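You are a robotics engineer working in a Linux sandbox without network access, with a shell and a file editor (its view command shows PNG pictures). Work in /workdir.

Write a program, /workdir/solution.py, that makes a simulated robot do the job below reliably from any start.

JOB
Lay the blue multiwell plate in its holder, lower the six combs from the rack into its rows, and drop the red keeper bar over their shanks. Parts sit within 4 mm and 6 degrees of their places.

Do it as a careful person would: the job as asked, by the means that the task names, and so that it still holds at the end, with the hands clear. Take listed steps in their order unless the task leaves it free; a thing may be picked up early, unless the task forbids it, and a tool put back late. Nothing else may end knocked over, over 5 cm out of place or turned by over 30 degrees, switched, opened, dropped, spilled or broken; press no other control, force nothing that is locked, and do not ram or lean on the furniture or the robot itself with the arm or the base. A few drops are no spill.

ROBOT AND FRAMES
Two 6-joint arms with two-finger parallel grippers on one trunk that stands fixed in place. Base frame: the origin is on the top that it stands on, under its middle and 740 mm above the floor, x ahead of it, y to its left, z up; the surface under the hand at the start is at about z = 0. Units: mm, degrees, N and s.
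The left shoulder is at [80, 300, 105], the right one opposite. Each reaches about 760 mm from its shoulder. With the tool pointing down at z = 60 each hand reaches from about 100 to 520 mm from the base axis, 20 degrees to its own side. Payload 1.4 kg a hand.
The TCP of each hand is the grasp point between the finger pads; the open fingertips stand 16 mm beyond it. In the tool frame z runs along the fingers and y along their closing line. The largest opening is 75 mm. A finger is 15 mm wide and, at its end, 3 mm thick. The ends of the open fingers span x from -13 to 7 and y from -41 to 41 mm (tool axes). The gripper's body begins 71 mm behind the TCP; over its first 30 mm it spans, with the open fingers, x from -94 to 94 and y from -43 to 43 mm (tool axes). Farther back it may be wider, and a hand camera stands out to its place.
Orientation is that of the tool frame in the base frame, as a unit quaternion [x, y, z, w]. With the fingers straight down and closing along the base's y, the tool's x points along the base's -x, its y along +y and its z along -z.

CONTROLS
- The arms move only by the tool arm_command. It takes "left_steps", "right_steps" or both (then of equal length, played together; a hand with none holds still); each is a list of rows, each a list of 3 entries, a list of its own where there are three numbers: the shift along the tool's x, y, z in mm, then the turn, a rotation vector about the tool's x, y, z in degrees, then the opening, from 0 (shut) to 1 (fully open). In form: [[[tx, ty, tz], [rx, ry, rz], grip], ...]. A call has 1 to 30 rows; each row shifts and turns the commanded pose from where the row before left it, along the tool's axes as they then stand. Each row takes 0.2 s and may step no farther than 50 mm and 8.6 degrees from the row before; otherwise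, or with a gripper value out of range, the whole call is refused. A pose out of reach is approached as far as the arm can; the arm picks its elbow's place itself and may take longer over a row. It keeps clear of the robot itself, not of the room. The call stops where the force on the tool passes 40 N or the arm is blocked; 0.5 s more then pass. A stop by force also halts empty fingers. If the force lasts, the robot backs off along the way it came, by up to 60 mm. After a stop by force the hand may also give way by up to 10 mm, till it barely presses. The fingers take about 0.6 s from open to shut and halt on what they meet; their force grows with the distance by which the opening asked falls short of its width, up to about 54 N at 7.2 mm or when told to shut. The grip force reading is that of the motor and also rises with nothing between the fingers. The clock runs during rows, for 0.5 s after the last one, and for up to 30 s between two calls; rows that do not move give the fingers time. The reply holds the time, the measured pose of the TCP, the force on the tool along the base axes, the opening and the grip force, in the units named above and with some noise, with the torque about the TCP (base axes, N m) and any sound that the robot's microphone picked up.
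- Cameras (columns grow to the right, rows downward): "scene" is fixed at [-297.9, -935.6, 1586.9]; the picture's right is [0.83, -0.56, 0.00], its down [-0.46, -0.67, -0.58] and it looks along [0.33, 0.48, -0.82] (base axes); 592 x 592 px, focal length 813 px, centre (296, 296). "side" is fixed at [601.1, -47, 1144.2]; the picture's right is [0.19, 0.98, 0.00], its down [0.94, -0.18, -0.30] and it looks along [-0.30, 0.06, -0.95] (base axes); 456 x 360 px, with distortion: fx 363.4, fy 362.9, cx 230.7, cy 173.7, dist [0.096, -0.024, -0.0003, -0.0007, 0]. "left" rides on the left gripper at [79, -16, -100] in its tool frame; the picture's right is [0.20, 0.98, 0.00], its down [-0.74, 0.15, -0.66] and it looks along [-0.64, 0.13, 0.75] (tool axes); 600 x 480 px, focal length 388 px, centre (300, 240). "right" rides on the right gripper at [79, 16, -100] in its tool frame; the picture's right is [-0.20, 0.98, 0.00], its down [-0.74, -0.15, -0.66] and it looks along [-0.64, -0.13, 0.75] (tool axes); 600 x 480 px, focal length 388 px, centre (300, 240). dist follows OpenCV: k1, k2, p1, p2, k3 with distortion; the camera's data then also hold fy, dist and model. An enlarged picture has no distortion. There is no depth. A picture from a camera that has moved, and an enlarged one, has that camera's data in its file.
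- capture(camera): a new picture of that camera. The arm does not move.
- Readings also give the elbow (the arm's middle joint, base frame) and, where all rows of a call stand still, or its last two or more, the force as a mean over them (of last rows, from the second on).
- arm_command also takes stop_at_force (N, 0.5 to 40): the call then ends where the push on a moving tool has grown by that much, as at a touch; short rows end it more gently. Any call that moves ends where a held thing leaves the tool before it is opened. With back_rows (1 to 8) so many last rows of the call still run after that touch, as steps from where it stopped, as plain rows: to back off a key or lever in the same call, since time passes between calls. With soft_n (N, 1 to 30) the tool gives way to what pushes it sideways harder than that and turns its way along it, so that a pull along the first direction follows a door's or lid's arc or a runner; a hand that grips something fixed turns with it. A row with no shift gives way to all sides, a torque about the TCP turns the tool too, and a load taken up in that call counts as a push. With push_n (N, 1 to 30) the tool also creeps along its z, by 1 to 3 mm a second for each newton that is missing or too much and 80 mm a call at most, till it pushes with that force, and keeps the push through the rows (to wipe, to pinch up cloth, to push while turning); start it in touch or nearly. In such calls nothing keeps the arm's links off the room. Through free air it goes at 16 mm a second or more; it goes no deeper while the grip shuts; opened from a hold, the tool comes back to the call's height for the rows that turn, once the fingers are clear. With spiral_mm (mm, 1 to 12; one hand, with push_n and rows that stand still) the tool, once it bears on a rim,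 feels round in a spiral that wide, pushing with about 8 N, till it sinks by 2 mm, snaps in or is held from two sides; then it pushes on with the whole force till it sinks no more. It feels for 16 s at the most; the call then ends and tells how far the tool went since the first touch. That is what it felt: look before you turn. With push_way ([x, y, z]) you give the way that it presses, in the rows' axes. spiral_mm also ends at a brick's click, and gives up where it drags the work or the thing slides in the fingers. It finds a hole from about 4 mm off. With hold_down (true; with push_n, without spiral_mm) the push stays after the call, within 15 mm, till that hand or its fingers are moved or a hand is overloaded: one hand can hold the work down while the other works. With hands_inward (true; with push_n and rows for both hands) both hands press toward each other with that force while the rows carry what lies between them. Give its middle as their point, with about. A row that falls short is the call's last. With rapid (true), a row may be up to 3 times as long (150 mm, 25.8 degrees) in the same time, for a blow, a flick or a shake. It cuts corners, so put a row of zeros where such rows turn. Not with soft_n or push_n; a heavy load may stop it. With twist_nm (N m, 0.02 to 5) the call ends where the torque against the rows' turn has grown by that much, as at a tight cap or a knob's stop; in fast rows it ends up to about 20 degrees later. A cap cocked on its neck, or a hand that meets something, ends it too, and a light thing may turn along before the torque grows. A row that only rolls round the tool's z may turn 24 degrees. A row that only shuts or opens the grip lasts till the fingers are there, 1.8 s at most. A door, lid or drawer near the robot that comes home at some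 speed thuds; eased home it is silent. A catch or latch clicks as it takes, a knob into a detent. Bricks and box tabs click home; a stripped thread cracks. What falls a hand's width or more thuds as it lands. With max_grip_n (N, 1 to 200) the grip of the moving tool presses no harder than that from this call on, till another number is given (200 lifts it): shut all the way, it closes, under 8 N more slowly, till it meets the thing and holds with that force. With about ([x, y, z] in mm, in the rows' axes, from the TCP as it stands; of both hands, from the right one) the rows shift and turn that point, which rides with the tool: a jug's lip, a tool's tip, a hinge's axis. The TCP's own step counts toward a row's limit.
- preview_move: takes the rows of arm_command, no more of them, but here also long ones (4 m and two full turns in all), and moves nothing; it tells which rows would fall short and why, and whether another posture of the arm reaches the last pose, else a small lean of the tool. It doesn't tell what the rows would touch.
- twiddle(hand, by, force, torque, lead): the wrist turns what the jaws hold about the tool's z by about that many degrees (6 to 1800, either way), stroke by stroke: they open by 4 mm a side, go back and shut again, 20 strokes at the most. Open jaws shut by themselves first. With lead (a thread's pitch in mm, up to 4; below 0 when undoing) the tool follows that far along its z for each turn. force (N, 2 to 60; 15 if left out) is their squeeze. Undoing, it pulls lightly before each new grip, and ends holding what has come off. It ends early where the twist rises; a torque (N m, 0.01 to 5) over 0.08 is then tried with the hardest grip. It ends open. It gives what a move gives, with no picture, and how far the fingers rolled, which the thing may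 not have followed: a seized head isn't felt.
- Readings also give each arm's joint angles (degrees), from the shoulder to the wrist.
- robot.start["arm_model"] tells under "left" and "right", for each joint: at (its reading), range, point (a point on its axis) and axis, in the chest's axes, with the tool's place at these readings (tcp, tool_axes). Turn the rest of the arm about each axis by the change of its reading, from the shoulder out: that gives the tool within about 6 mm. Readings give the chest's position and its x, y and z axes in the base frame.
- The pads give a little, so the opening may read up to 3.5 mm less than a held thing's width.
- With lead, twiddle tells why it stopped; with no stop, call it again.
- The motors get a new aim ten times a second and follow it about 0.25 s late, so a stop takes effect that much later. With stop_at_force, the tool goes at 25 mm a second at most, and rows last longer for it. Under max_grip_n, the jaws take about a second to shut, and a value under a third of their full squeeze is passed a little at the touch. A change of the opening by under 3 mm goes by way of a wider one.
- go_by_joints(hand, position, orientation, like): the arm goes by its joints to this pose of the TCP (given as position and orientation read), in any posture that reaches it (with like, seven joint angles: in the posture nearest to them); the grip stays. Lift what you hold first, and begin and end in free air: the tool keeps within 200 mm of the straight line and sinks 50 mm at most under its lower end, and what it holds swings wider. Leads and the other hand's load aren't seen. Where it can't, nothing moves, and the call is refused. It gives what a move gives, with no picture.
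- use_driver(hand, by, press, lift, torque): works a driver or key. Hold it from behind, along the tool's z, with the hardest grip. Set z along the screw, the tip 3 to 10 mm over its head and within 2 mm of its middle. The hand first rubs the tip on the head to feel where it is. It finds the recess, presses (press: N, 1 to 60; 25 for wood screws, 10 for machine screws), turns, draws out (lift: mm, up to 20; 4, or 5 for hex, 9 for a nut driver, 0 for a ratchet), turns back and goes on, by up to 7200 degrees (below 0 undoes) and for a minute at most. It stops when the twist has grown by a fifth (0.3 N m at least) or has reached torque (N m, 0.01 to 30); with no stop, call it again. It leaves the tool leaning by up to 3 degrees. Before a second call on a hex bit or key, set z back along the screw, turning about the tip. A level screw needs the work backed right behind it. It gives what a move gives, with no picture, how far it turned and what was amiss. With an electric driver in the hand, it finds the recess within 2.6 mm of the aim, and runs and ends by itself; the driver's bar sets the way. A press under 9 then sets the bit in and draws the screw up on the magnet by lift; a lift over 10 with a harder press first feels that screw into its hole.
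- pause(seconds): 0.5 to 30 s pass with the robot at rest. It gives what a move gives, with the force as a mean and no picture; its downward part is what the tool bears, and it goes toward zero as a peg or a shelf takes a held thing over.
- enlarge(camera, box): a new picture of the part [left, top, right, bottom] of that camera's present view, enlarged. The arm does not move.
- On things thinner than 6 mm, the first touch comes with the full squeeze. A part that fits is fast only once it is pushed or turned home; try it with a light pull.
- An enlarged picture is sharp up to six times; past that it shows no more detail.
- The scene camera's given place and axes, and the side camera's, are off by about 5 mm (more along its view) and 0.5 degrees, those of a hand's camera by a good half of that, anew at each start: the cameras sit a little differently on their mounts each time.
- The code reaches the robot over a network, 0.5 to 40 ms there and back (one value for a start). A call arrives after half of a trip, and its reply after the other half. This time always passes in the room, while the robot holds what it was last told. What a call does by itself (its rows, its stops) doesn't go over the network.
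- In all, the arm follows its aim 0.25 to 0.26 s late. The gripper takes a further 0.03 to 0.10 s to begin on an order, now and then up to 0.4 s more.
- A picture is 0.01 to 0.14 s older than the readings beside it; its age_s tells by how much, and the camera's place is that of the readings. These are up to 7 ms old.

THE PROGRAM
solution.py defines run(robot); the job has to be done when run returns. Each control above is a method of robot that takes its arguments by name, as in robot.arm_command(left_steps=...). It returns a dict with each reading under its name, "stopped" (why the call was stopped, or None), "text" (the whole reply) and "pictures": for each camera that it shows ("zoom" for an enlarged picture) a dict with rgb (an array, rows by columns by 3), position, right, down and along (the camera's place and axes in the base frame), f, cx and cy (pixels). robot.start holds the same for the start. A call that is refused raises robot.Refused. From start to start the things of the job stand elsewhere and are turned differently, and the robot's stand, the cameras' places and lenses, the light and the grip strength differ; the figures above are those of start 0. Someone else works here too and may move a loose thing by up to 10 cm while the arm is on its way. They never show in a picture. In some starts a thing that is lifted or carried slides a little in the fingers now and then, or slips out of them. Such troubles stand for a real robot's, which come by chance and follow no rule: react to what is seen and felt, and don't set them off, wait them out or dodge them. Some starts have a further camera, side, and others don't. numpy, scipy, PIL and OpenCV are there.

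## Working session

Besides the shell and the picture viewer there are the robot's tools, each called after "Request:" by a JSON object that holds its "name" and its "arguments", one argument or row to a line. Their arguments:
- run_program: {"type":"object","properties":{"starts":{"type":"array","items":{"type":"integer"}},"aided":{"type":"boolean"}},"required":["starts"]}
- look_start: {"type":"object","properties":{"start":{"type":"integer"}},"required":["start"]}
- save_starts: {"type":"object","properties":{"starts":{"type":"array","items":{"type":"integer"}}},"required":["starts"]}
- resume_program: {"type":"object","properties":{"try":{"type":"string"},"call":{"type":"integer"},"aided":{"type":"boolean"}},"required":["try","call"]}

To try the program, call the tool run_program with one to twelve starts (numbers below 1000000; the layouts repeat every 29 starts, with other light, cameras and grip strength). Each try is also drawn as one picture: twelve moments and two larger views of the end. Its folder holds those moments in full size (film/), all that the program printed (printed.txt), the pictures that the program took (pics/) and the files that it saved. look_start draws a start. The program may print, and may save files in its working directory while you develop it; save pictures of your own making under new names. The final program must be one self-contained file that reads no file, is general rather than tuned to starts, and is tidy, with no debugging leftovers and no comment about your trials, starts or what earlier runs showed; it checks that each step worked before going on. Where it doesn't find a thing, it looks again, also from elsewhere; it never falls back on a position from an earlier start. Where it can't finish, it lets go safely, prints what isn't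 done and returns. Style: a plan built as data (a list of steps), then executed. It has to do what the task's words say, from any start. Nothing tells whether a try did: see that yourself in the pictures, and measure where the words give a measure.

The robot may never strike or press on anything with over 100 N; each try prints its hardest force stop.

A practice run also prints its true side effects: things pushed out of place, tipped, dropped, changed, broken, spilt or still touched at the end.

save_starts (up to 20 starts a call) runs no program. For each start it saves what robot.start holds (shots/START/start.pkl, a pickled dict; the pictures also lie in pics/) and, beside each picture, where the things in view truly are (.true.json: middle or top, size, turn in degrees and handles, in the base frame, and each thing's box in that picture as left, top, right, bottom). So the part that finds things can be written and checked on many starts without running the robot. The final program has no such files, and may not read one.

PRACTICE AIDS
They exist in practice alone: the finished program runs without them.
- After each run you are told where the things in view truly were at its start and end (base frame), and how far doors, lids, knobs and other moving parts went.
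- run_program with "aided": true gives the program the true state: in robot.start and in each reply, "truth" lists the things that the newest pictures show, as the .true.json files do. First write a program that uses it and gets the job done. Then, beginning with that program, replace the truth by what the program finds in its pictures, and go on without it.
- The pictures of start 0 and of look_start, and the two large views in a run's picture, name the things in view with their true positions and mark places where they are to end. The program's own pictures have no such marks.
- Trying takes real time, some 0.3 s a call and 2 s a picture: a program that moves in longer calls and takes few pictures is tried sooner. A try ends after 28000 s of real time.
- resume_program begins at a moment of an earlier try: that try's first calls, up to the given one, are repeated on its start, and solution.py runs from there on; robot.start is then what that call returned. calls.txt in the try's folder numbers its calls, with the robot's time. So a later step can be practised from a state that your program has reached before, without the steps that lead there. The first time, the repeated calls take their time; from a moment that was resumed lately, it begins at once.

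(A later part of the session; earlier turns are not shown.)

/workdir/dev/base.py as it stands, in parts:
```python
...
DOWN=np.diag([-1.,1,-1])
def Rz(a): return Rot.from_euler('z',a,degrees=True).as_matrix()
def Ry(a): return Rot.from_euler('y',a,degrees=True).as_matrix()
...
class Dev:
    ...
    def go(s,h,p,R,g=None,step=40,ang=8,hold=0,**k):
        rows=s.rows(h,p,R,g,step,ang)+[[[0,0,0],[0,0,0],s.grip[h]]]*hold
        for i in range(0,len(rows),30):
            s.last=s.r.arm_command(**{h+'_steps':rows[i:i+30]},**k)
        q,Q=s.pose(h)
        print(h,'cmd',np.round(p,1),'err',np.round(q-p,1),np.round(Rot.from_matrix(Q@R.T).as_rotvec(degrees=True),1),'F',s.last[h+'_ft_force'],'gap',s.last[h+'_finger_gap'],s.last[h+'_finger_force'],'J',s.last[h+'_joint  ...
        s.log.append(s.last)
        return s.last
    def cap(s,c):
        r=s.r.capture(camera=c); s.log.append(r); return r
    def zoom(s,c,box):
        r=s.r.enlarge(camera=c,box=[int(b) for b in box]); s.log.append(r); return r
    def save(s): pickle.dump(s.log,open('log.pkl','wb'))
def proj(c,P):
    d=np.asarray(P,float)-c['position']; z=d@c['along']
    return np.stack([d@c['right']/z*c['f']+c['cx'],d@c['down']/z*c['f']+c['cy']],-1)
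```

Request:
{"name": "run_program", "arguments": {
  "starts": [1],
  "aided": true
}}

```text
start 1: the program ran to its end; ended at 7 s after 15 calls; force stops 0; side effects: none; picture: runs/003_start1/film.png
truly, at the start (base frame, mm): blue multiwell plate middle [405.0, -284.0, 44.0], turned -77.0 degrees; slim pipette comb middle [365.0, 203.0, 81.0], turned -9.0 degrees; slim pipette comb middle [371.0, 244.0, 81.0], turned -9.0 degrees; slim pipette comb middle [377.0, 283.0, 81.0], turned -9.0 degrees; slim pipette comb middle [384.0, 327.0, 81.0], turned -9.0 degrees; slim pipette comb middle [390.0, 369.0, 81.0], turned -9.0 degrees; slim pipette comb middle [396.0, 411.0, 81.0], turned -9.0 degrees; keeper bar middle [449.0, -497.0, 7.0], turned -165.0 degrees; rest block middle [405.0, -284.0, 17.0], turned -77.0 degrees; six-row rack middle [380.0, 305.0, 23.0], turned -9.0 degrees; tube case middle [638.0, -447.0, 43.0], turned -89.0 degrees; leaflet middle [630.0, -83.0, 142.0], turned -89.0 degrees; plate case middle [638.0, 403.0, 43.0], turned -91.0 degrees
truly, at the end (base frame, mm): blue multiwell plate middle [405.0, -284.0, 44.0], turned -77.0 degrees; slim pipette comb middle [249.0, 322.0, 81.0], turned -27.0 degrees; slim pipette comb middle [269.0, 363.0, 81.0], turned -27.0 degrees; slim pipette comb middle [287.0, 398.0, 81.0], turned -27.0 degrees; slim pipette comb middle [306.0, 435.0, 81.0], turned -27.0 degrees; slim pipette comb middle [325.0, 472.0, 81.0], turned -27.0 degrees; slim pipette comb middle [345.0, 510.0, 81.0], turned -27.0 degrees; keeper bar middle [449.0, -497.0, 7.0], turned -165.0 degrees; six-row rack middle [297.0, 417.0, 23.0], turned -27.0 degrees; rest block middle [405.0, -284.0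, 17.0], turned -77.0 degrees
ar: 1
right cmd [ 120 -560  230] err [  0.5   3.4 -78.3] [-0.   0.6  0.2] F [-0.9, 3.5, -2.7] gap 75.0 0.1 J [-75.5, 8.0, 0.0, 89.9, 82.2, 90.5, -5.7] None []
taken
{'name': 'blue multiwell plate', 'centre': [405.0, -284.0, 44.0], 'size': [230.0, 202.0, 19.0], 'yaw': -77.0, 'tilt': 0, 'foot_top_z': [34.0, 53.0]}
{'name': 'slim pipette comb', 'centre': [365.0, 203.0, 81.0], 'size': [198.0, 24.0, 146.0], 'yaw': -9.0, 'tilt': 2, 'foot_top_z': [8.0, 154.0], 'handles': [[365.0, 205.0, 136.0]]}
{'name': 'slim pipette comb', 'centre': [371.0, 244.0, 81.0], 'size': [198.0, 24.0, 146.0], 'yaw': -9.0, 'tilt': 2, 'foot_top_z': [8.0, 154.0], 'handles': [[371.0, 246.0, 136.0]]}
{'name': 'slim pipette comb', 'centre': [377.0, 283.0, 81.0], 'size': [198.0, 24.0, 146.0], 'yaw': -9.0, 'tilt': 0, 'foot_top_z': [8.0, 154.0], 'handles': [[377.0, 283.0, 136.0]]}
{'name': 'slim pipette comb', 'centre': [384.0, 327.0, 81.0], 'size': [198.0, 24.0, 146.0], 'yaw': -9.0, 'tilt': 2, 'foot_top_z': [8.0, 154.0], 'handles': [[384.0, 329.0, 136.0]]}
{'name': 'slim pipette comb', 'centre': [390.0, 369.0, 81.0], 'size': [198.0, 24.0, 146.0], 'yaw': -9.0, 'tilt': 2, 'foot_top_z': [8.0, 154.0], 'handles': [[390.0, 371.0, 136.0]]}
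{'name': 'slim pipette comb', 'centre': [396.0, 411.0, 81.0], 'size': [198.0, 24.0, 146.0], 'yaw': -9.0, 'tilt': 2, 'foot_top_z': [8.0, 154.0], 'handles': [[397.0, 412.0, 136.0]]}
{'name': 'keeper bar', 'centre': [449.0, -497.0, 7.0], 'size': [32.0, 186.0, 14.0], 'yaw': -165.0, 'tilt': 0, 'foot_top_z': [0.0, 14.0]}
{'name': 'rest block', 'centre': [405.0, -284.0, 17.0], 'size': [140.0, 120.0, 34.0], 'yaw': -77.0, 'tilt': 0, 'foot_top_z': [0.0, 34.0]}
{'name': 'six-row rack', 'centre': [380.0, 305.0, 23.0], 'size': [216.0, 256.0, 46.0], 'yaw': -9.0, 'tilt': 0, 'foot_top_z': [0.0, 46.0]}
{'name': 'tube case', 'centre': [638.0, -447.0, 43.0], 'size': [250.0, 140.0, 85.0], 'yaw': -89.0, 'tilt': 0, 'foot_top_z': [0.0, 85.0]}
{'name': 'leaflet', 'centre': [630.0, -83.0, 142.0], 'size': [420.0, 155.0, 283.0], 'yaw': -89.0, 'tilt': 0, 'foot_top_z': [0.0, 283.0]}
{'name': 'plate case', 'centre': [638.0, 403.0, 43.0], 'size': [250.0, 140.0, 85.0], 'yaw': -91.0, 'tilt': 0, 'foot_top_z': [0.0, 85.0]}
4.23 times; it has an f, cx and cy of its own {'position': array([ -41.5, -592.5,  988.8]), 'right': array([ 0.8125, -0.583 ,  0.    ]), 'down': array([-0.4627, -0.6448, -0.6083]), 'along': array([ 0.3547,  0.4943, -0.7937]), 'f': 2439.4, 'cx': -537.0, 'cy': -456.7, 'age_s': 0.06}
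```

```bash
cd /workdir; ls runs/003_start1 runs/003_start1/*/; head -60 runs/003_start1/printed.txt; cat runs/003_start1/calls.txt
```

```text
runs/003_start1:
calls.txt
film
film.png
log.pkl
pics
printed.txt
solution.py

runs/003_start1/film/:
00_0s.png
01_0s.png
02_7s.png
03_7s.png
04_7s.png
05_7s.png
06_7s.png
07_7s.png
08_7s.png
09_7s.png
10_7s.png
11_7s.png

runs/003_start1/pics/:
000_left.json
000_left.png
000_right.json
000_right.png
000_scene.json
000_scene.png
000_side.json
000_side.png
006_scene.json
006_scene.png
007_zoom.json
007_zoom.png
008_zoom.json
008_zoom.png
009_zoom.json
009_zoom.png
010_zoom.json
010_zoom.png
011_zoom.json
011_zoom.png
012_zoom.json
012_zoom.png
013_zoom.json
013_zoom.png
014_zoom.json
014_zoom.png
015_zoom.json
015_zoom.png
016_side.json
016_side.png
left cmd [383.2 222.6 230. ] err [ -0.1  -0.2 -81.5] [0.2 1.4 0. ] F [3.7, -0.9, 1.1] gap 75.0 0.1 J [11.9, 25.2, 0.0, 68.5, 87.6, 89.9, 11.9] None []
time_s: 1.0
left_position: [383.1, 222.4, 148.5]
left_orientation: [0.0, 1.0, 0.002, -0.012]
left_ft_force: [3.7, -0.9, 1.1]
left_ft_torque: [-0.04, 0.02, -0.02]
left_finger_gap: 75.0
left_finger_force: 0.1
left_joint angles: [11.9, 25.2, 0.0, 68.5, 87.6, 89.9, 11.9]
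left_elbow: [190.1, 273.0, 343.9]
left hand out of reach, approached as far as the arm can: row 1 (row 1: joint 4 at its end (1 is at the shoulder); short by 15.0 mm and 0.0 degrees)
right_position: [397.3, -296.8, 125.0]
right_orientation: [0.0, 1.0, 0.002, -0.007]
right_ft_force: [0.6, 0.4, 0.5]
right_ft_torque: [-0.01, 0.01, 0.0]
right_finger_gap: 75.0
right_finger_force: 0.1
right_joint angles: [0.4, 25.4, 0.0, 73.6, 81.8, 89.8, 0.4]
right_elbow: [193.1, -299.0, 343.9]
left joints allow a turn about the tool's z of: [130.0, -110.0]
chest position: [0.1, 0.0, 105.1]
chest axes: [[1.0, 0.0, 0.0], [0.0, 1.0, 0.0], [0.0, 0.0, 1.0]]
left cmd [120 560 230] err [  72.7 -109.1  -68.9] [ -2.9   0.8 -22.2] F [1.2, 1.0, 1.0] gap 75.0 0.0 J [-49.0, -2.9, 0.0, 99.8, 86.0, 89.3, -1.2] stopped in row 11 (left hand): the arm was blocked (forearm on something outside); the commanded pose is now the measured one []
right cmd [ 397.3 -297.1  230. ] err [ -1.5   0.6 -79.4] [0.2 0.3 0. ] F [-0.7, 0.0, -1.8] gap 75.0 0.0 J [0.4, 25.4, 0.0, 67.6, 87.3, 89.8, 0.4] None []
time_s: 4.3
left_position: [193.2, 451.2, 160.6]
left_orientation: [-0.404, 0.914, -0.016, -0.019]
left_ft_force: [0.1, 0.0, 0.6]
left_ft_torque: [-0.01, 0.06, 0.01]
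left_finger_gap: 75.0
left_finger_force: 0.1
left_joint angles: [-48.9, -2.9, 0.0, 99.9, 85.8, 89.3, -1.2]
left_elbow: [63.9, 304.9, 369.1]
right_position: [395.8, -296.5, 150.6]
right_orientation: [0.0, 1.0, 0.002, -0.003]
right_ft_force: [-0.7, 0.0, -1.8]
right_ft_torque: [-0.01, -0.03, -0.04]
right_finger_gap: 75.0
right_finger_force: 0.0
right_joint angles: [0.4, 25.4, 0.0, 67.6, 87.3, 89.8, 0.4]
right_elbow: [193.1, -299.0, 342.9]
right hand out of reach, approached as far as the arm can: row 1 (row 1: joint 4 at its end (1 is at the shoulder); short by 8.0 mm and 0.0 degrees)
right joints allow a turn about the tool's z of: [120.0, -120.0]
chest position: [0.1, 0.0, 105.1]
chest axes: [[1.0, 0.0, 0.0], [0.0, 1.0, 0.0], [0.0, 0.0, 1.0]]
hardest press of base, trunk or arm so far: 36 N
stops so far: 1
right cmd [ 120 -560  230] err [  0.5   3.4 -78.3] [-0.   0.6  0.2] F [-0.9, 3.5, -2.7] gap 75.0 0.1 J [-75.5, 8.0, 0.0, 89.9, 82.2, 90.5, -5.7] None []
taken
{'name': 'blue multiwell plate', 'centre': [405.0, -284.0, 44.0], 'size': [230.0, 202.0, 19.0], 'yaw': -77.0, 'tilt': 0, 'foot_top_z': [34.0, 53.0]}
{'name': 'slim pipette comb', 'centre': [365.0, 203.0, 81.0], 'size': [198.0, 24.0, 146.0], 'yaw': -9.0, 'tilt': 2, 'foot_top_z': [8.0, 154.0], 'handles': [[365.0, 205.0, 136.0]]}
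{'name': 'slim pipette comb', 'centre': [371.0, 244.0, 81.0], 'size': [198.0, 24.0, 146.0], 'yaw': -9.0, 'tilt': 2, 'foot_top_z': [8.0, 154.0], 'handles': [[371.0, 246.0, 136.0]]}
{'name': 'slim pipette comb', 'centre': [377.0, 283.0, 81.0], 'size': [198.0, 24.0, 146.0], 'yaw': -9.0, 'tilt': 0, 'foot_top_z': [8.0, 154.0], 'handles': [[377.0, 283.0, 136.0]]}
{'name': 'slim pipette comb', 'centre': [384.0, 327.0, 81.0], 'size': [198.0, 24.0, 146.0], 'yaw': -9.0, 'tilt': 2, 'foot_top_z': [8.0, 154.0], 'handles': [[384.0, 329.0, 136.0]]}
{'name': 'slim pipette comb', 'centre': [390.0, 369.0, 81.0], 'size': [198.0, 24.0, 146.0], 'yaw': -9.0, 'tilt': 2, 'foot_top_z': [8.0, 154.0], 'handles': [[390.0, 371.0, 136.0]]}
{'name': 'slim pipette comb', 'centre': [396.0, 411.0, 81.0], 'size': [198.0, 24.0, 146.0], 'yaw': -9.0, 'tilt': 2, 'foot_top_z': [8.0, 154.0], 'handles': [[397.0, 412.0, 136.0]]}
{'name': 'keeper bar', 'centre': [449.0, -497.0, 7.0], 'size': [32.0, 186.0, 14.0], 'yaw': -165.0, 'tilt': 0, 'foot_top_z': [0.0, 14.0]}
{'name': 'rest block', 'centre': [405.0, -284.0, 17.0], 'size': [140.0, 120.0, 34.0], 'yaw': -77.0, 'tilt': 0, 'foot_top_z': [0.0, 34.0]}
{'name': 'six-row rack', 'centre': [380.0, 305.0, 23.0], 'size': [216.0, 256.0, 46.0], 'yaw': -9.0, 'tilt': 0, 'foot_top_z': [0.0, 46.0]}
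{'name': 'tube case', 'centre': [638.0, -447.0, 43.0], 'size': [250.0, 140.0, 85.0], 'yaw': -89.0, 'tilt': 0, 'foot_top_z': [0.0, 85.0]}
1 1.0 s arm_command
2 3.6 s arm_command
3 4.3 s arm_command
4 6.8 s arm_command
5 6.9 s capture
6 6.9 s enlarge
7 7.0 s enlarge
8 7.0 s enlarge
9 7.0 s enlarge
10 7.1 s enlarge
11 7.1 s enlarge
12 7.1 s enlarge
13 7.2 s enlarge
14 7.2 s enlarge
15 7.2 s capture
```

View /workdir/runs/003_start1/film.png

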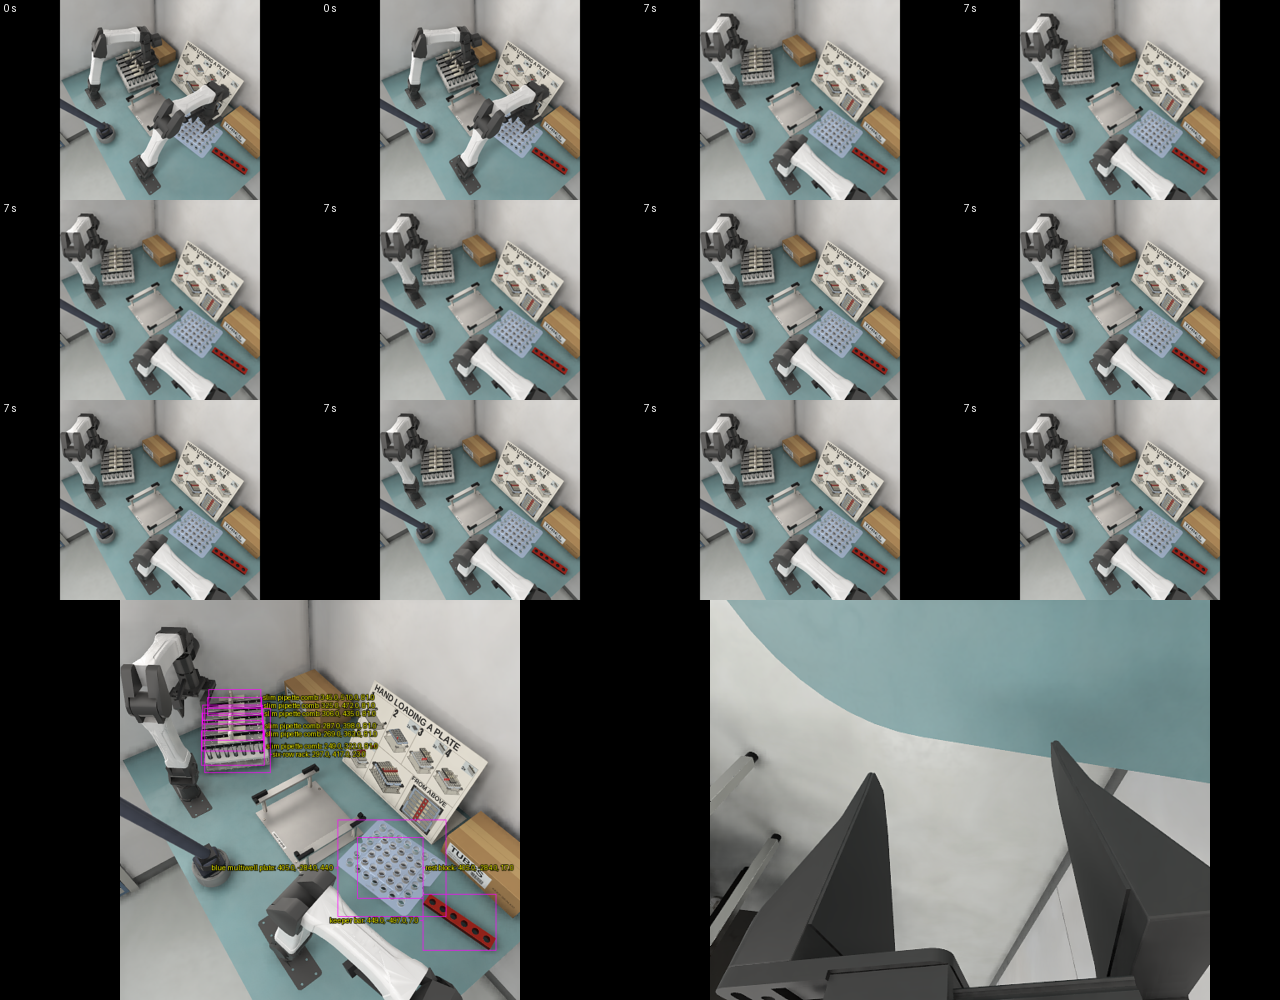

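```bash
cd /workdir; cat > dev/tile.py <<'E'
import sys,cv2,numpy as np
out=sys.argv[1]; n=int(sys.argv[2]); fs=sys.argv[3:]
ims=[cv2.imread(f) for f in fs]
H=max(i.shape[0] for i in ims);W=max(i.shape[1] for i in ims)
r=(len(ims)+n-1)//n
c=np.zeros((r*H,n*W,3),np.uint8)
for k,i in enumerate(ims):
    i=i.copy(); cv2.putText(i,fs[k].split('/')[-1][:-4],(4,16),0,.55,(0,255,255),1)
    c[k//n*H:k//n*H+i.shape[0],k%n*W:k%n*W+i.shape[1]]=i
cv2.imwrite(out,c)
E
P=runs/003_start1/pics; python3 dev/tile.py v/a.png 3 $P/007_zoom.png $P/008_zoom.png $P/009_zoom.png $P/010_zoom.png $P/011_zoom.png $P/012_zoom.png $P/013_zoom.png $P/014_zoom.png $P/015_zoom.png
```

```text
(no output)
```

View /workdir/v/a.png

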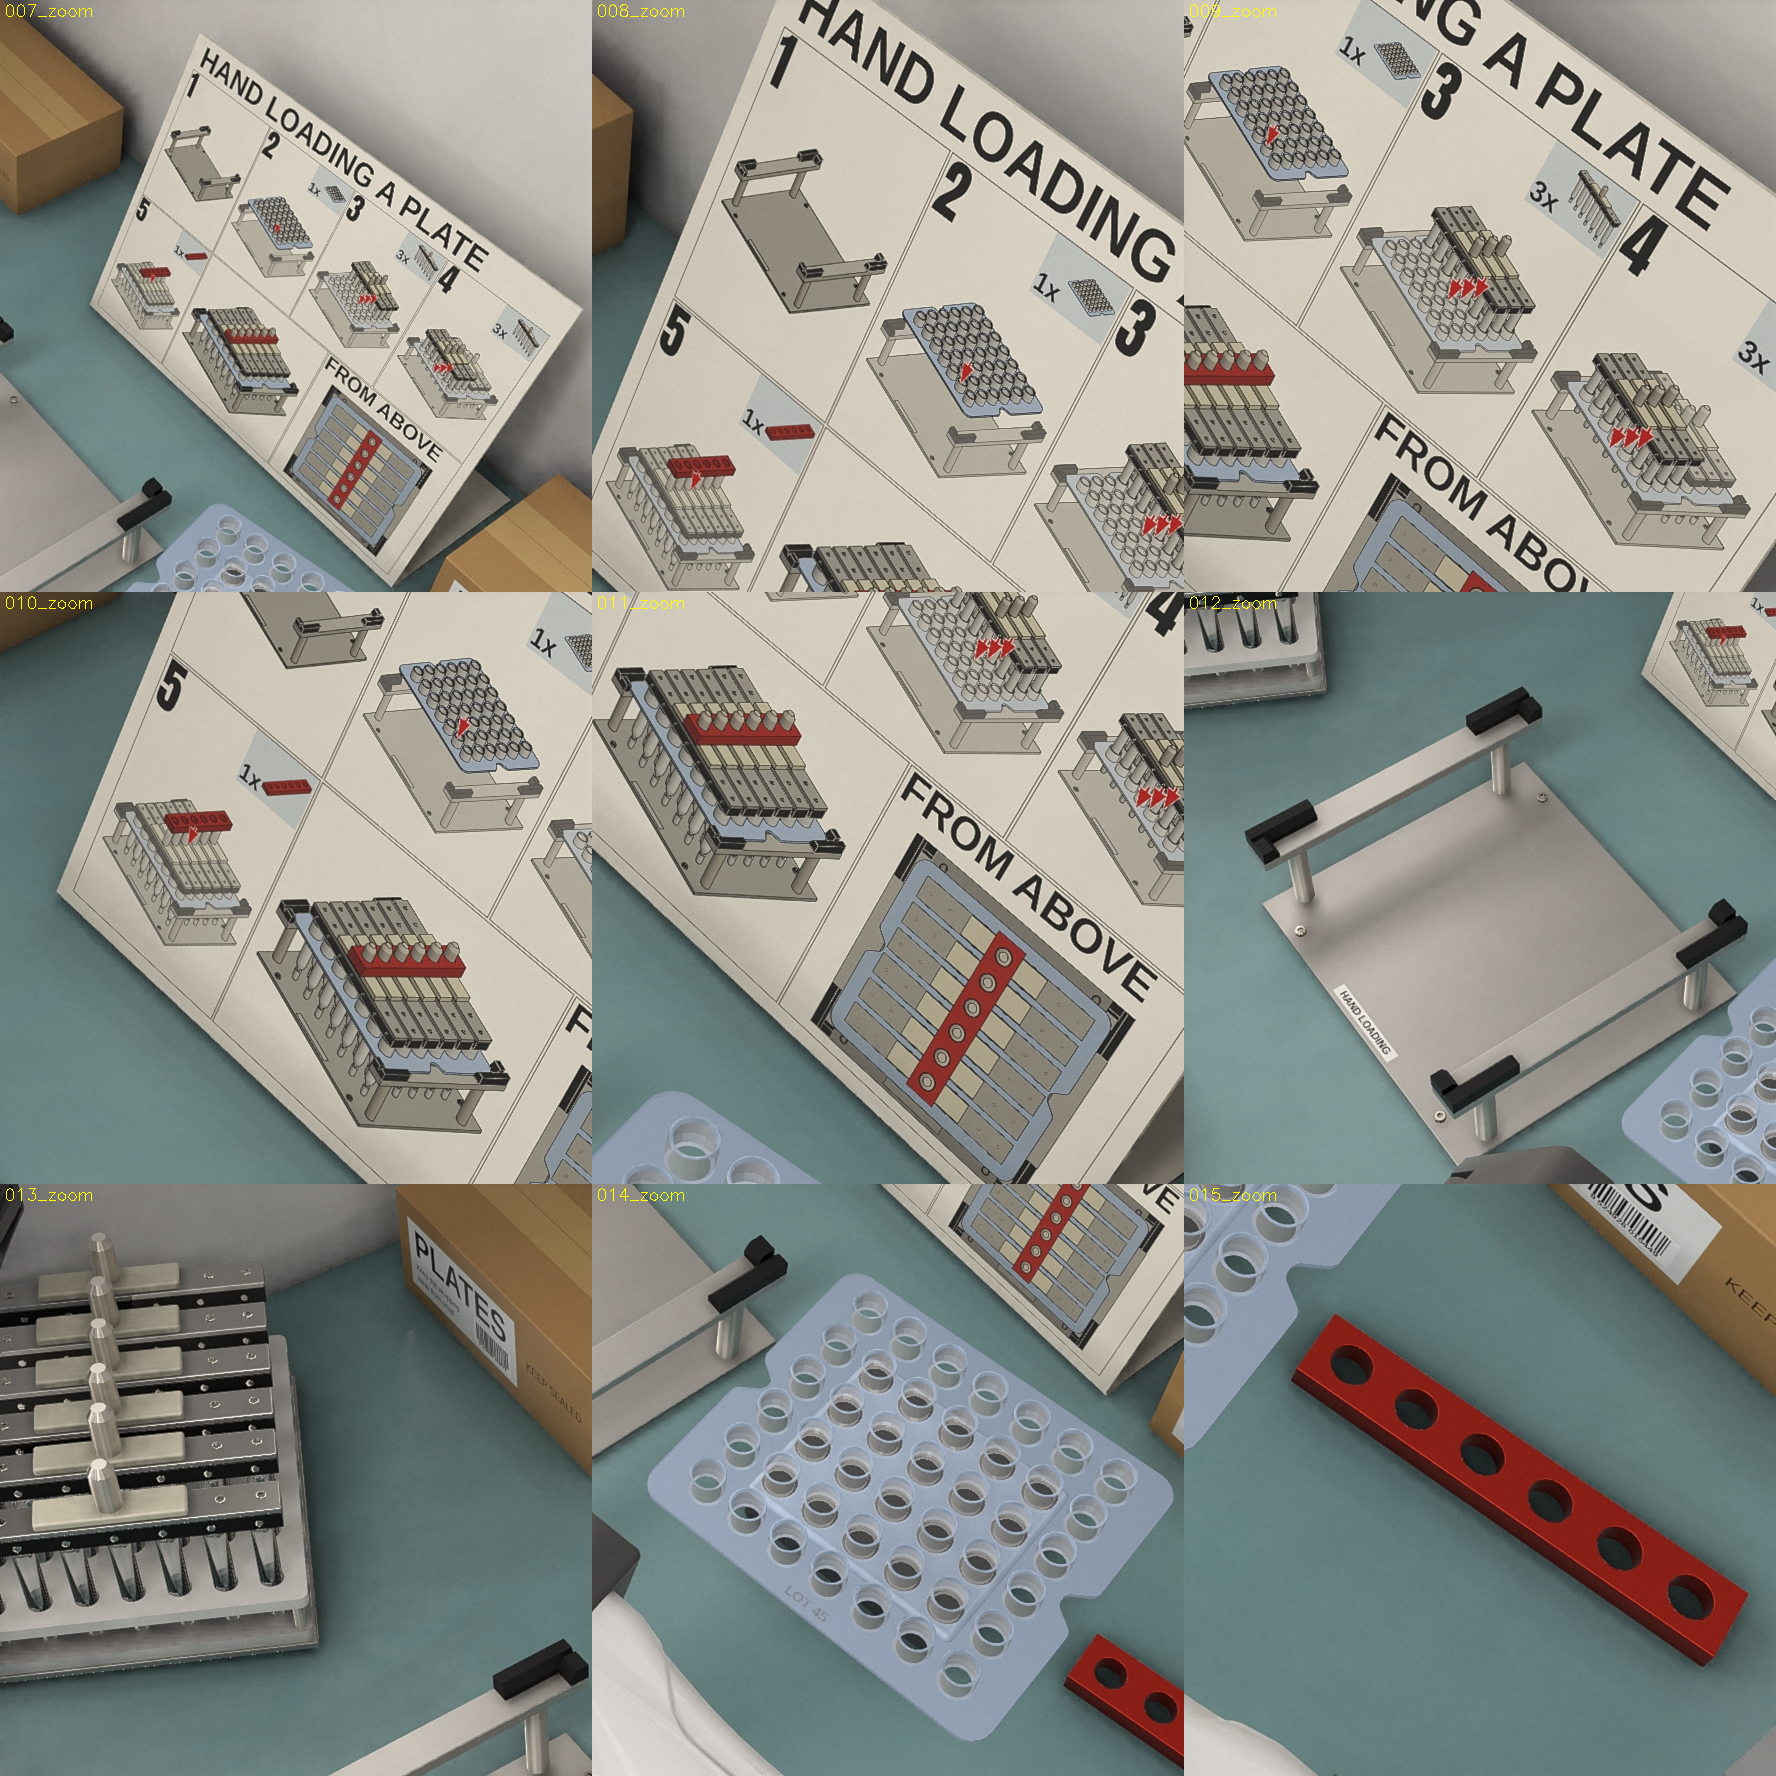

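```bash
cd /workdir; cat >> dev/base.py <<'E'
class Kin:
    def __init__(s,start,h):
        m=start['arm_model'][h]; k=[0,1,3,4,5,6]
        c=np.array(start['chest position'],float)
        s.at=np.array(m['at'])[k]; s.rng=np.array(m['range'])[k]
        s.pt=np.array(m['point'])[k]+c; ax=np.array(m['axis'])[k]; s.ax=ax/np.linalg.norm(ax,axis=1)[:,None]
        s.tcp=np.array(m['tcp'])+c; s.R=Rot.from_matrix(np.array(m['tool_axes']).T).as_matrix()
    def fk(s,q,full=False):
        R=np.eye(3);t=np.zeros(3);P=[];A=[]
        for a,p,d in zip(s.ax,s.pt,np.radians(q-s.at)):
            P.append(R@p+t);A.append(R@a)
            r=cv2.Rodrigues(a*d)[0]
            t=t+R@(p-r@p);R=R@r
        if full: return R@s.tcp+t,R@s.R,np.array(P),np.array(A)
        return R@s.tcp+t,R@s.R
    def ik(s,p,R,q=None):
        q=s.at.copy() if q is None else np.array(q,float)
        for it in range(60):
            x,X,P,A=s.fk(q,True)
            e=np.r_[p-x,200*cv2.Rodrigues(R@X.T)[0].ravel()]
            if np.linalg.norm(e)<.05: break
            J=np.vstack([np.cross(A,x-P).T,200*A.T])
            dq=np.degrees(np.linalg.solve(J.T@J+25*np.eye(6),J.T@e))
            q=q+dq*min(1,20/np.abs(dq).max())
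        m=np.minimum(q-s.rng[:,0],s.rng[:,1]-q).min()
        return q,(m if np.linalg.norm(e)<1 else -99)
def tool(az,tilt,roll=0): return Rz(az)@Ry(-tilt)@DOWN@Rz(roll)
E
cat > dev/k.py <<'E'
import sys; sys.path.insert(0,'dev')
from base import *
np.set_printoptions(suppress=True,precision=1,linewidth=150)
st=pickle.load(open('shots/1/start.pkl','rb'))
K={h:Kin(st,h) for h in('left','right')}
print(K['left'].fk(np.array([-48.9,-2.9,99.9,85.8,89.3,-1.2])))
for h,p,az in(('left',(380,300),0),('left',(430,150),0),('left',(240,190),-25),('left',(330,400),28),('left',(330,400),-28),('left',(260,0),-90),('left',(420,0),-90),('left',(260,-50),-90),('left',(420,-50),-90),('left',(420,-50),-60),('left',(420,-50),0),('left',(260,-50),0),('right',(340,0),0),('right',(340,-50),0),('right',(340,-50),90)):
    out=[]
    for tilt in(0,10,20,25,30,35,40,50):
        zm=None
        for z in range(100,400,5):
            q,m=K[h].ik(np.array([*p,z]),tool(az,tilt))
            if m>1: zm=z
        out.append((tilt,zm))
    print(h,p,az,out)
E
python3 dev/k.py
```

```text
(array([193.3, 451.1, 160.6]), array([[-0.7, -0.7, -0. ],
       [-0.7,  0.7, -0. ],
       [ 0. , -0. , -1. ]]))
left (380, 300) 0 [(0, 155), (10, 205), (20, 250), (25, 275), (30, 300), (35, 325), (40, 350), (50, 395)]
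left (430, 150) 0 [(0, 110), (10, 165), (20, 220), (25, 245), (30, 270), (35, 295), (40, 320), (50, 365)]
left (240, 190) -25 [(0, 175), (10, 210), (20, 245), (25, 265), (30, 285), (35, 310), (40, 330), (50, 380)]
left (330, 400) 28 [(0, 165), (10, 210), (20, 255), (25, 275), (30, 300), (35, 325), (40, 350), (50, 395)]
left (330, 400) -28 [(0, 170), (10, 195), (20, 225), (25, 240), (30, 250), (35, 265), (40, 280), (50, 305)]
left (260, 0) -90 [(0, 140), (10, 185), (20, 225), (25, 250), (30, 270), (35, 290), (40, 315), (50, 360)]
left (420, 0) -90 [(0, None), (10, None), (20, 140), (25, 165), (30, 185), (35, 205), (40, 225), (50, 270)]
left (260, -50) -90 [(0, 110), (10, 160), (20, 210), (25, 235), (30, 260), (35, 285), (40, 310), (50, 355)]
left (420, -50) -90 [(0, None), (10, None), (20, 105), (25, 130), (30, 160), (35, 185), (40, 205), (50, 255)]
left (420, -50) -60 [(0, None), (10, None), (20, 125), (25, 160), (30, 195), (35, 225), (40, 255), (50, 310)]
left (420, -50) 0 [(0, None), (10, None), (20, 105), (25, 135), (30, 160), (35, 185), (40, 210), (50, 260)]
left (260, -50) 0 [(0, 120), (10, 150), (20, 180), (25, 190), (30, 205), (35, 215), (40, 230), (50, 260)]
right (340, 0) 0 [(0, 110), (10, 150), (20, 190), (25, 210), (30, 230), (35, 250), (40, 270), (50, 310)]
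right (340, -50) 0 [(0, 130), (10, 175), (20, 215), (25, 235), (30, 255), (35, 275), (40, 295), (50, 335)]
right (340, -50) 90 [(0, 135), (10, 170), (20, 205), (25, 225), (30, 240), (35, 260), (40, 275), (50, 315)]
```

View /workdir/v/m2.png

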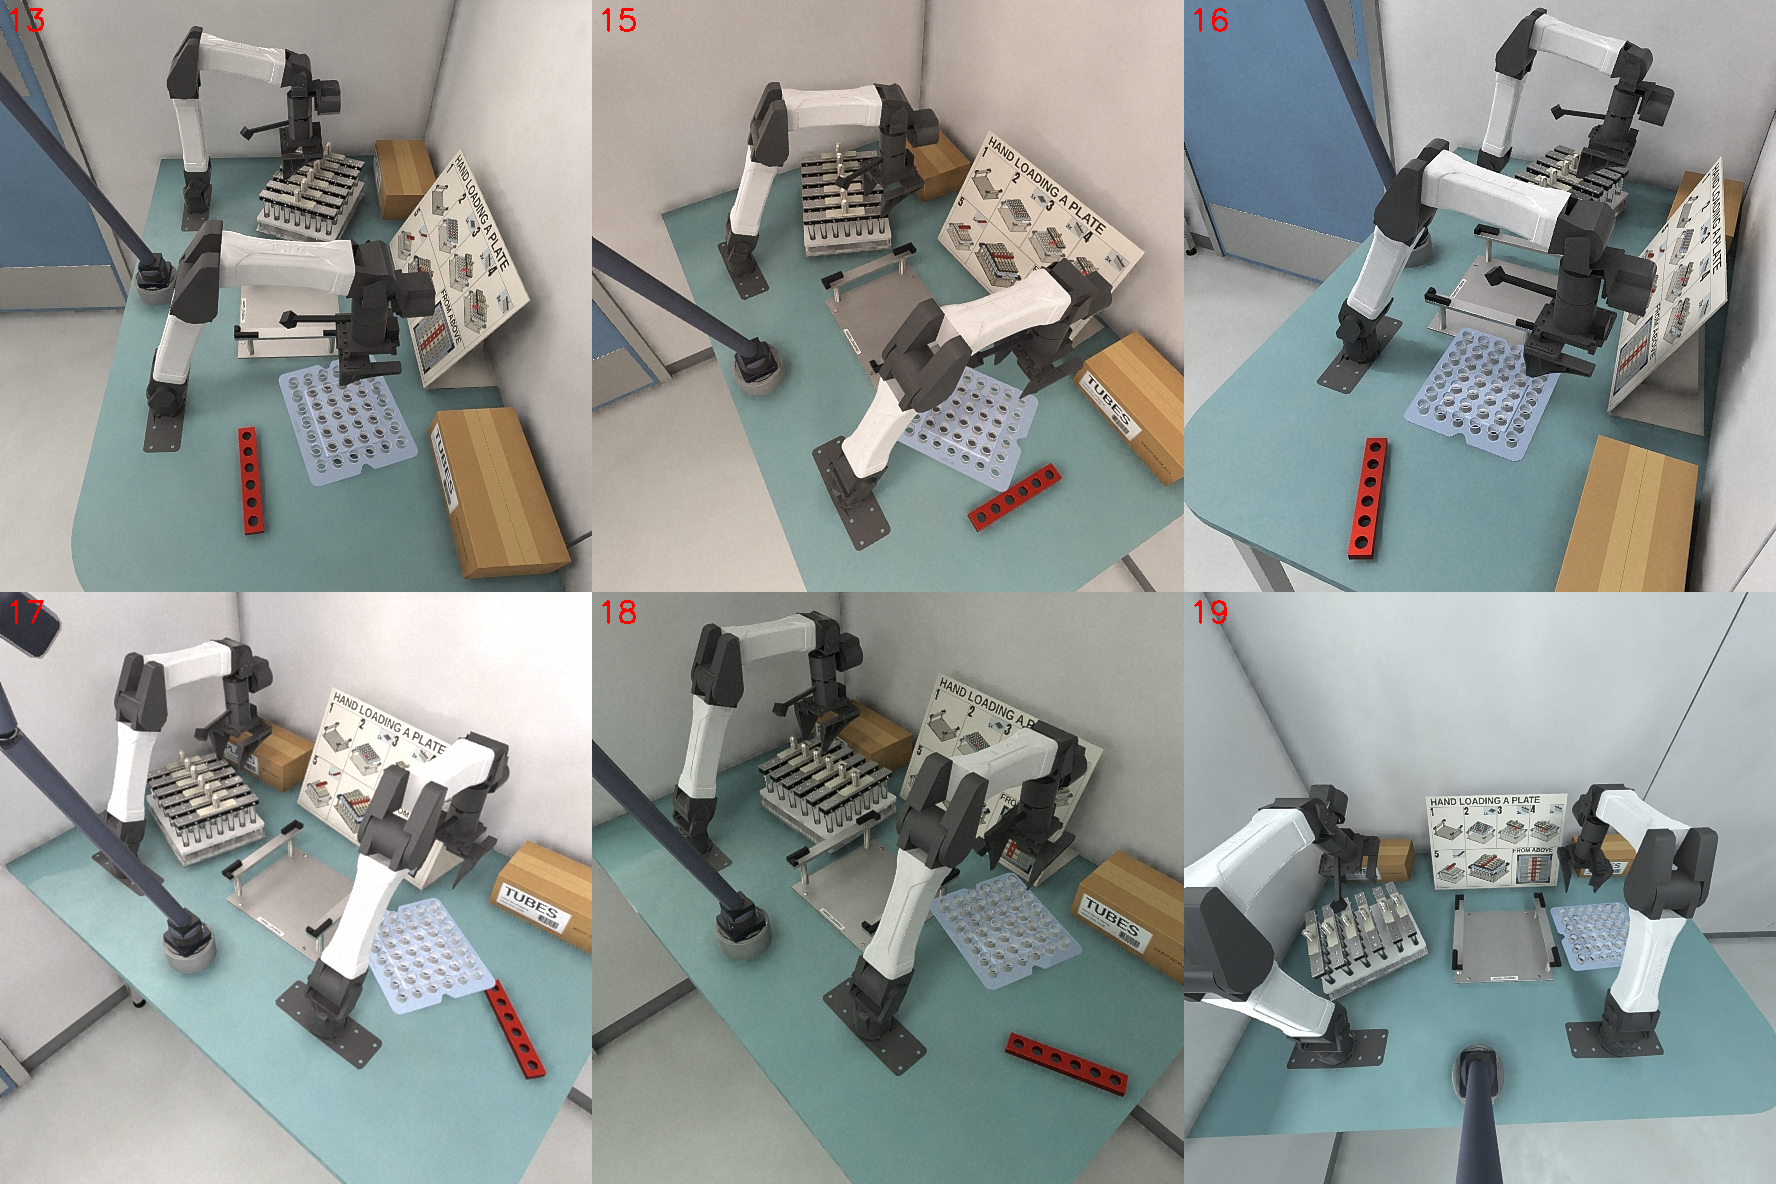

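```bash
cd /workdir; cat dev/base.py > solution.py; cat >> solution.py <<'E'
def run(robot):
    import time
    d=Dev(robot)
    p,R=d.cmd['left']
    d.go('left',[p[0],p[1],150],tool(0,3),step=10)
    d.go('left',[p[0],p[1],215],tool(0,17),step=10)
    d.go('left',[300,300,215],tool(-9,12)); d.cap('left')
    d.go('left',[370,250,200],tool(-9,14)); d.cap('left')
    d.zoom('left',[150,0,450,240])
    d.go('left',[370,250,170],tool(-9,30)); d.cap('left')
    d.go('left',[370,250,220],tool(-9,30))
    d.go('right',[400,-290,150],tool(0,3)); d.cap('right')
    d.go('right',[460,-290,120],tool(0,3)); d.cap('right')
    d.zoom('right',[200,40,400,200])
    d.go('right',[450,-497,90],tool(-30,3)); d.cap('right')
    d.zoom('right',[150,0,450,240])
    d.go('right',[300,-350,150],tool(0,3)); d.cap('right')
    d.go('right',[280,-100,150],tool(40,5)); d.cap('right')
    d.go('right',[330,-30,150],tool(40,10)); d.cap('right')
    d.go('right',[330,30,120],tool(80,30)); d.cap('right')
    d.zoom('right',[150,100,450,340])
    d.go('right',[350,90,110],tool(80,15)); d.cap('right')
    d.go('right',[330,30,150],tool(80,30))
    d.go('right',[330,-290,150],tool(0,5),g=0,hold=4); d.cap('right')
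    d.zoom('right',[230,130,370,242])
    d.go('right',[330,-290,150],tool(0,5),g=.3,hold=4); d.cap('right')
    c=d.cap('scene')['pictures']['scene']
    for P,w in(([330,-290,190],50),([370,250,250],50),([365,203,80],50)):
        u,v=proj(c,P)
        u=min(max(u,w),592-w);v=min(max(v,w),592-w)
        r=d.zoom('scene',[u-w,v-w,u+w,v+w])
    d.save()
E
```

```text
(no output)
```

Request:
{"name": "run_program", "arguments": {
  "starts": [1],
  "aided": true
}}

```text
start 1: the program ran to its end; ended at 25 s after 39 calls; force stops 0; side effects: none; picture: runs/004_start1/film.png
truly, at the start (base frame, mm): blue multiwell plate middle [405.0, -284.0, 44.0], turned -77.0 degrees; slim pipette comb middle [365.0, 203.0, 81.0], turned -9.0 degrees; slim pipette comb middle [371.0, 244.0, 81.0], turned -9.0 degrees; slim pipette comb middle [377.0, 283.0, 81.0], turned -9.0 degrees; slim pipette comb middle [384.0, 327.0, 81.0], turned -9.0 degrees; slim pipette comb middle [390.0, 369.0, 81.0], turned -9.0 degrees; slim pipette comb middle [396.0, 411.0, 81.0], turned -9.0 degrees; keeper bar middle [449.0, -497.0, 7.0], turned -165.0 degrees; rest block middle [405.0, -284.0, 17.0], turned -77.0 degrees; six-row rack middle [380.0, 305.0, 23.0], turned -9.0 degrees; tube case middle [638.0, -447.0, 43.0], turned -89.0 degrees; leaflet middle [630.0, -83.0, 142.0], turned -89.0 degrees; plate case middle [638.0, 403.0, 43.0], turned -91.0 degrees
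truly, at the end (base frame, mm): blue multiwell plate middle [405.0, -284.0, 44.0], turned -77.0 degrees; slim pipette comb middle [365.0, 203.0, 81.0], turned -9.0 degrees; slim pipette comb middle [371.0, 244.0, 81.0], turned -9.0 degrees; slim pipette comb middle [377.0, 283.0, 81.0], turned -9.0 degrees; slim pipette comb middle [384.0, 327.0, 81.0], turned -9.0 degrees; slim pipette comb middle [390.0, 369.0, 81.0], turned -9.0 degrees; slim pipette comb middle [396.0, 411.0, 81.0], turned -9.0 degrees; keeper bar middle [449.0, -497.0, 7.0], turned -165.0 degrees; rest block middle [405.0, -284.0, 17.0], turned -77.0 degrees; six-row rack middle [380.0, 305.0, 23.0], turned -9.0 degrees; leaflet middle [630.0, -83.0, 142.0], turned -89.0 degrees; tube case middle [638.0, -447.0, 43.0], turned -89.0 degrees; plate case middle [638.0, 403.0, 43.0], turned -91.0 degrees
left cmd [383.2 222.6 150. ] err [ 0.6  1.3 -1.8] [-0.   0.4  0.1] F [-0.8, 0.4, -1.1] gap 75.0 0.1 J [11.9, 21.2, 0.0, 73.6, 82.7, 90.6, 12.0] None []
left cmd [383.2 222.6 215. ] err [ 0.7  0.2 -2.4] [-0.1  0.7 -0.2] F [2.6, 0.1, 0.0] gap 75.0 0.0 J [13.6, 11.7, 0.0, 70.6, 81.8, 93.7, 12.9] None []
left cmd [300 300 215] err [ 1.7 -1.   0. ] [ 0.2 -0.5 -0.1] F [1.8, -0.1, 2.1] gap 75.0 0.1 J [0.7, -4.8, 0.0, 87.4, 85.1, 88.5, -8.2] None []
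left cmd [370 250 200] err [-2.2  0.9 -2.6] [ 0.   0.5 -0.1] F [-1.9, 0.9, -0.8] gap 75.0 0.1 J [9.0, 8.2, 0.0, 78.3, 80.0, 89.9, -0.1] None []
left cmd [370 250 170] err [0.5 0.6 0.6] [ 0.1 -0.  -0.1] F [2.1, 0.6, 1.6] gap 75.0 0.1 J [9.1, -8.2, 0.0, 104.1, 54.1, 90.0, -0.1] None []
left cmd [370 250 220] err [-2.6 -0.8 -0.3] [-0.   0.  -0.2] F [-1.0, 1.5, -3.2] gap 75.0 0.0 J [9.4, -6.4, 0.0, 91.1, 65.2, 90.1, 0.2] None []
right cmd [ 400 -290  150] err [-0.7 -0.3 -3.3] [0.1 0.7 0.2] F [-1.4, -1.2, -2.1] gap 75.0 0.0 J [1.4, 23.4, 0.0, 71.0, 83.3, 89.9, 1.2] None []
right cmd [ 460 -290  120] err [-0.6 -0.7  1.8] [ 0.1 -0.1  0.1] F [0.0, 1.4, 0.1] gap 75.0 0.1 J [1.2, 38.2, 0.0, 53.7, 84.9, 90.0, 1.1] None []
right cmd [ 450 -497   90] err [ 0.8 -1.5  3.3] [-0.3 -0.1  0.6] F [-7.6, 3.0, -2.7] gap 75.0 0.2 J [-27.0, 50.6, 0.0, 38.6, 87.4, 90.3, 2.4] None []
right cmd [ 300 -350  150] err [ 4.4 -1.1 -2.5] [-0.1 -0.1 -0.6] F [2.3, -1.1, 2.8] gap 75.0 0.0 J [-10.4, 1.8, 0.0, 97.1, 77.9, 89.5, -9.8] None []
right cmd [ 280 -100  150] err [-0.1 -2.4 -1.4] [ 0.3 -0.   0.1] F [-1.5, -0.7, -0.3] gap 75.0 0.1 J [41.7, 10.3, 0.0, 87.2, 77.3, 89.9, 1.6] None []
right cmd [330 -30 150] err [ 1.1 -1.9 -1.3] [0.  0.2 0.2] F [-2.3, -1.9, -1.6] gap 75.0 0.1 J [44.4, 26.2, 0.0, 65.9, 78.0, 90.6, 4.2] None []
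right cmd [330  30 120] err [ 1.8 -1.2 -2. ] [-0.4  0.1 -0.5] F [-3.2, -2.6, -1.4] gap 75.0 0.1 J [47.3, 18.7, 0.0, 86.0, 49.7, 74.7, -28.8] None []
right cmd [350  90 110] err [-0.1 -2.7  0.4] [ 0.4 -0.3 -0. ] F [-2.5, -4.1, -2.2] gap 75.0 0.1 J [53.1, 51.5, 0.0, 32.6, 82.0, 83.3, -26.0] None []
right cmd [330  30 150] err [0.1 3.  2.3] [-0.  -0.5 -0.2] F [3.2, 2.7, 0.8] gap 75.0 0.0 J [47.9, 18.9, 0.0, 78.1, 56.6, 75.0, -28.6] None []
right cmd [ 330 -290  150] err [ 1.2  0.8 -0.8] [ 0.2 -0.4  0.6] F [-0.5, 0.5, -1.0] gap 0.0 30.6 J [2.0, 4.7, 0.0, 93.5, 76.4, 90.0, 1.4] None []
right cmd [ 330 -290  150] err [ 1.2  0.3 -0.9] [-0.1 -0.3  0.3] F [-1.1, 0.4, 0.1] gap 22.0 0.1 J [2.0, 4.7, 0.0, 93.5, 76.4, 90.2, 1.6] None []
```

```bash
cd /workdir; R=$(ls -d runs/*|tail -1); cat $R/printed.txt; ls $R/pics/*.png; python3 dev/tile.py v/a.png 3 $(ls $R/pics/*.png | grep -v /000 | head -9);  python3 dev/tile.py v/b.png 3 $(ls $R/pics/*.png | grep -v /000 | tail -n +10)
```

```text
left cmd [383.2 222.6 150. ] err [ 0.6  1.3 -1.8] [-0.   0.4  0.1] F [-0.8, 0.4, -1.1] gap 75.0 0.1 J [11.9, 21.2, 0.0, 73.6, 82.7, 90.6, 12.0] None []
left cmd [383.2 222.6 215. ] err [ 0.7  0.2 -2.4] [-0.1  0.7 -0.2] F [2.6, 0.1, 0.0] gap 75.0 0.0 J [13.6, 11.7, 0.0, 70.6, 81.8, 93.7, 12.9] None []
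left cmd [300 300 215] err [ 1.7 -1.   0. ] [ 0.2 -0.5 -0.1] F [1.8, -0.1, 2.1] gap 75.0 0.1 J [0.7, -4.8, 0.0, 87.4, 85.1, 88.5, -8.2] None []
left cmd [370 250 200] err [-2.2  0.9 -2.6] [ 0.   0.5 -0.1] F [-1.9, 0.9, -0.8] gap 75.0 0.1 J [9.0, 8.2, 0.0, 78.3, 80.0, 89.9, -0.1] None []
left cmd [370 250 170] err [0.5 0.6 0.6] [ 0.1 -0.  -0.1] F [2.1, 0.6, 1.6] gap 75.0 0.1 J [9.1, -8.2, 0.0, 104.1, 54.1, 90.0, -0.1] None []
left cmd [370 250 220] err [-2.6 -0.8 -0.3] [-0.   0.  -0.2] F [-1.0, 1.5, -3.2] gap 75.0 0.0 J [9.4, -6.4, 0.0, 91.1, 65.2, 90.1, 0.2] None []
right cmd [ 400 -290  150] err [-0.7 -0.3 -3.3] [0.1 0.7 0.2] F [-1.4, -1.2, -2.1] gap 75.0 0.0 J [1.4, 23.4, 0.0, 71.0, 83.3, 89.9, 1.2] None []
right cmd [ 460 -290  120] err [-0.6 -0.7  1.8] [ 0.1 -0.1  0.1] F [0.0, 1.4, 0.1] gap 75.0 0.1 J [1.2, 38.2, 0.0, 53.7, 84.9, 90.0, 1.1] None []
right cmd [ 450 -497   90] err [ 0.8 -1.5  3.3] [-0.3 -0.1  0.6] F [-7.6, 3.0, -2.7] gap 75.0 0.2 J [-27.0, 50.6, 0.0, 38.6, 87.4, 90.3, 2.4] None []
right cmd [ 300 -350  150] err [ 4.4 -1.1 -2.5] [-0.1 -0.1 -0.6] F [2.3, -1.1, 2.8] gap 75.0 0.0 J [-10.4, 1.8, 0.0, 97.1, 77.9, 89.5, -9.8] None []
right cmd [ 280 -100  150] err [-0.1 -2.4 -1.4] [ 0.3 -0.   0.1] F [-1.5, -0.7, -0.3] gap 75.0 0.1 J [41.7, 10.3, 0.0, 87.2, 77.3, 89.9, 1.6] None []
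right cmd [330 -30 150] err [ 1.1 -1.9 -1.3] [0.  0.2 0.2] F [-2.3, -1.9, -1.6] gap 75.0 0.1 J [44.4, 26.2, 0.0, 65.9, 78.0, 90.6, 4.2] None []
right cmd [330  30 120] err [ 1.8 -1.2 -2. ] [-0.4  0.1 -0.5] F [-3.2, -2.6, -1.4] gap 75.0 0.1 J [47.3, 18.7, 0.0, 86.0, 49.7, 74.7, -28.8] None []
right cmd [350  90 110] err [-0.1 -2.7  0.4] [ 0.4 -0.3 -0. ] F [-2.5, -4.1, -2.2] gap 75.0 0.1 J [53.1, 51.5, 0.0, 32.6, 82.0, 83.3, -26.0] None []
right cmd [330  30 150] err [0.1 3.  2.3] [-0.  -0.5 -0.2] F [3.2, 2.7, 0.8] gap 75.0 0.0 J [47.9, 18.9, 0.0, 78.1, 56.6, 75.0, -28.6] None []
right cmd [ 330 -290  150] err [ 1.2  0.8 -0.8] [ 0.2 -0.4  0.6] F [-0.5, 0.5, -1.0] gap 0.0 30.6 J [2.0, 4.7, 0.0, 93.5, 76.4, 90.0, 1.4] None []
right cmd [ 330 -290  150] err [ 1.2  0.3 -0.9] [-0.1 -0.3  0.3] F [-1.1, 0.4, 0.1] gap 22.0 0.1 J [2.0, 4.7, 0.0, 93.5, 76.4, 90.2, 1.6] None []
runs/004_start1/pics/000_left.png
runs/004_start1/pics/000_right.png
runs/004_start1/pics/000_scene.png
runs/004_start1/pics/000_side.png
runs/004_start1/pics/004_left.png
runs/004_start1/pics/007_left.png
runs/004_start1/pics/008_zoom.png
runs/004_start1/pics/010_left.png
runs/004_start1/pics/013_right.png
runs/004_start1/pics/015_right.png
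runs/004_start1/pics/016_zoom.png
runs/004_start1/pics/019_right.png
runs/004_start1/pics/020_zoom.png
runs/004_start1/pics/022_right.png
runs/004_start1/pics/024_right.png
runs/004_start1/pics/026_right.png
runs/004_start1/pics/029_right.png
runs/004_start1/pics/030_zoom.png
runs/004_start1/pics/032_right.png
runs/004_start1/pics/036_right.png
runs/004_start1/pics/037_zoom.png
runs/004_start1/pics/039_right.png
runs/004_start1/pics/040_scene.png
runs/004_start1/pics/041_zoom.png
runs/004_start1/pics/042_zoom.png
runs/004_start1/pics/043_zoom.png
```

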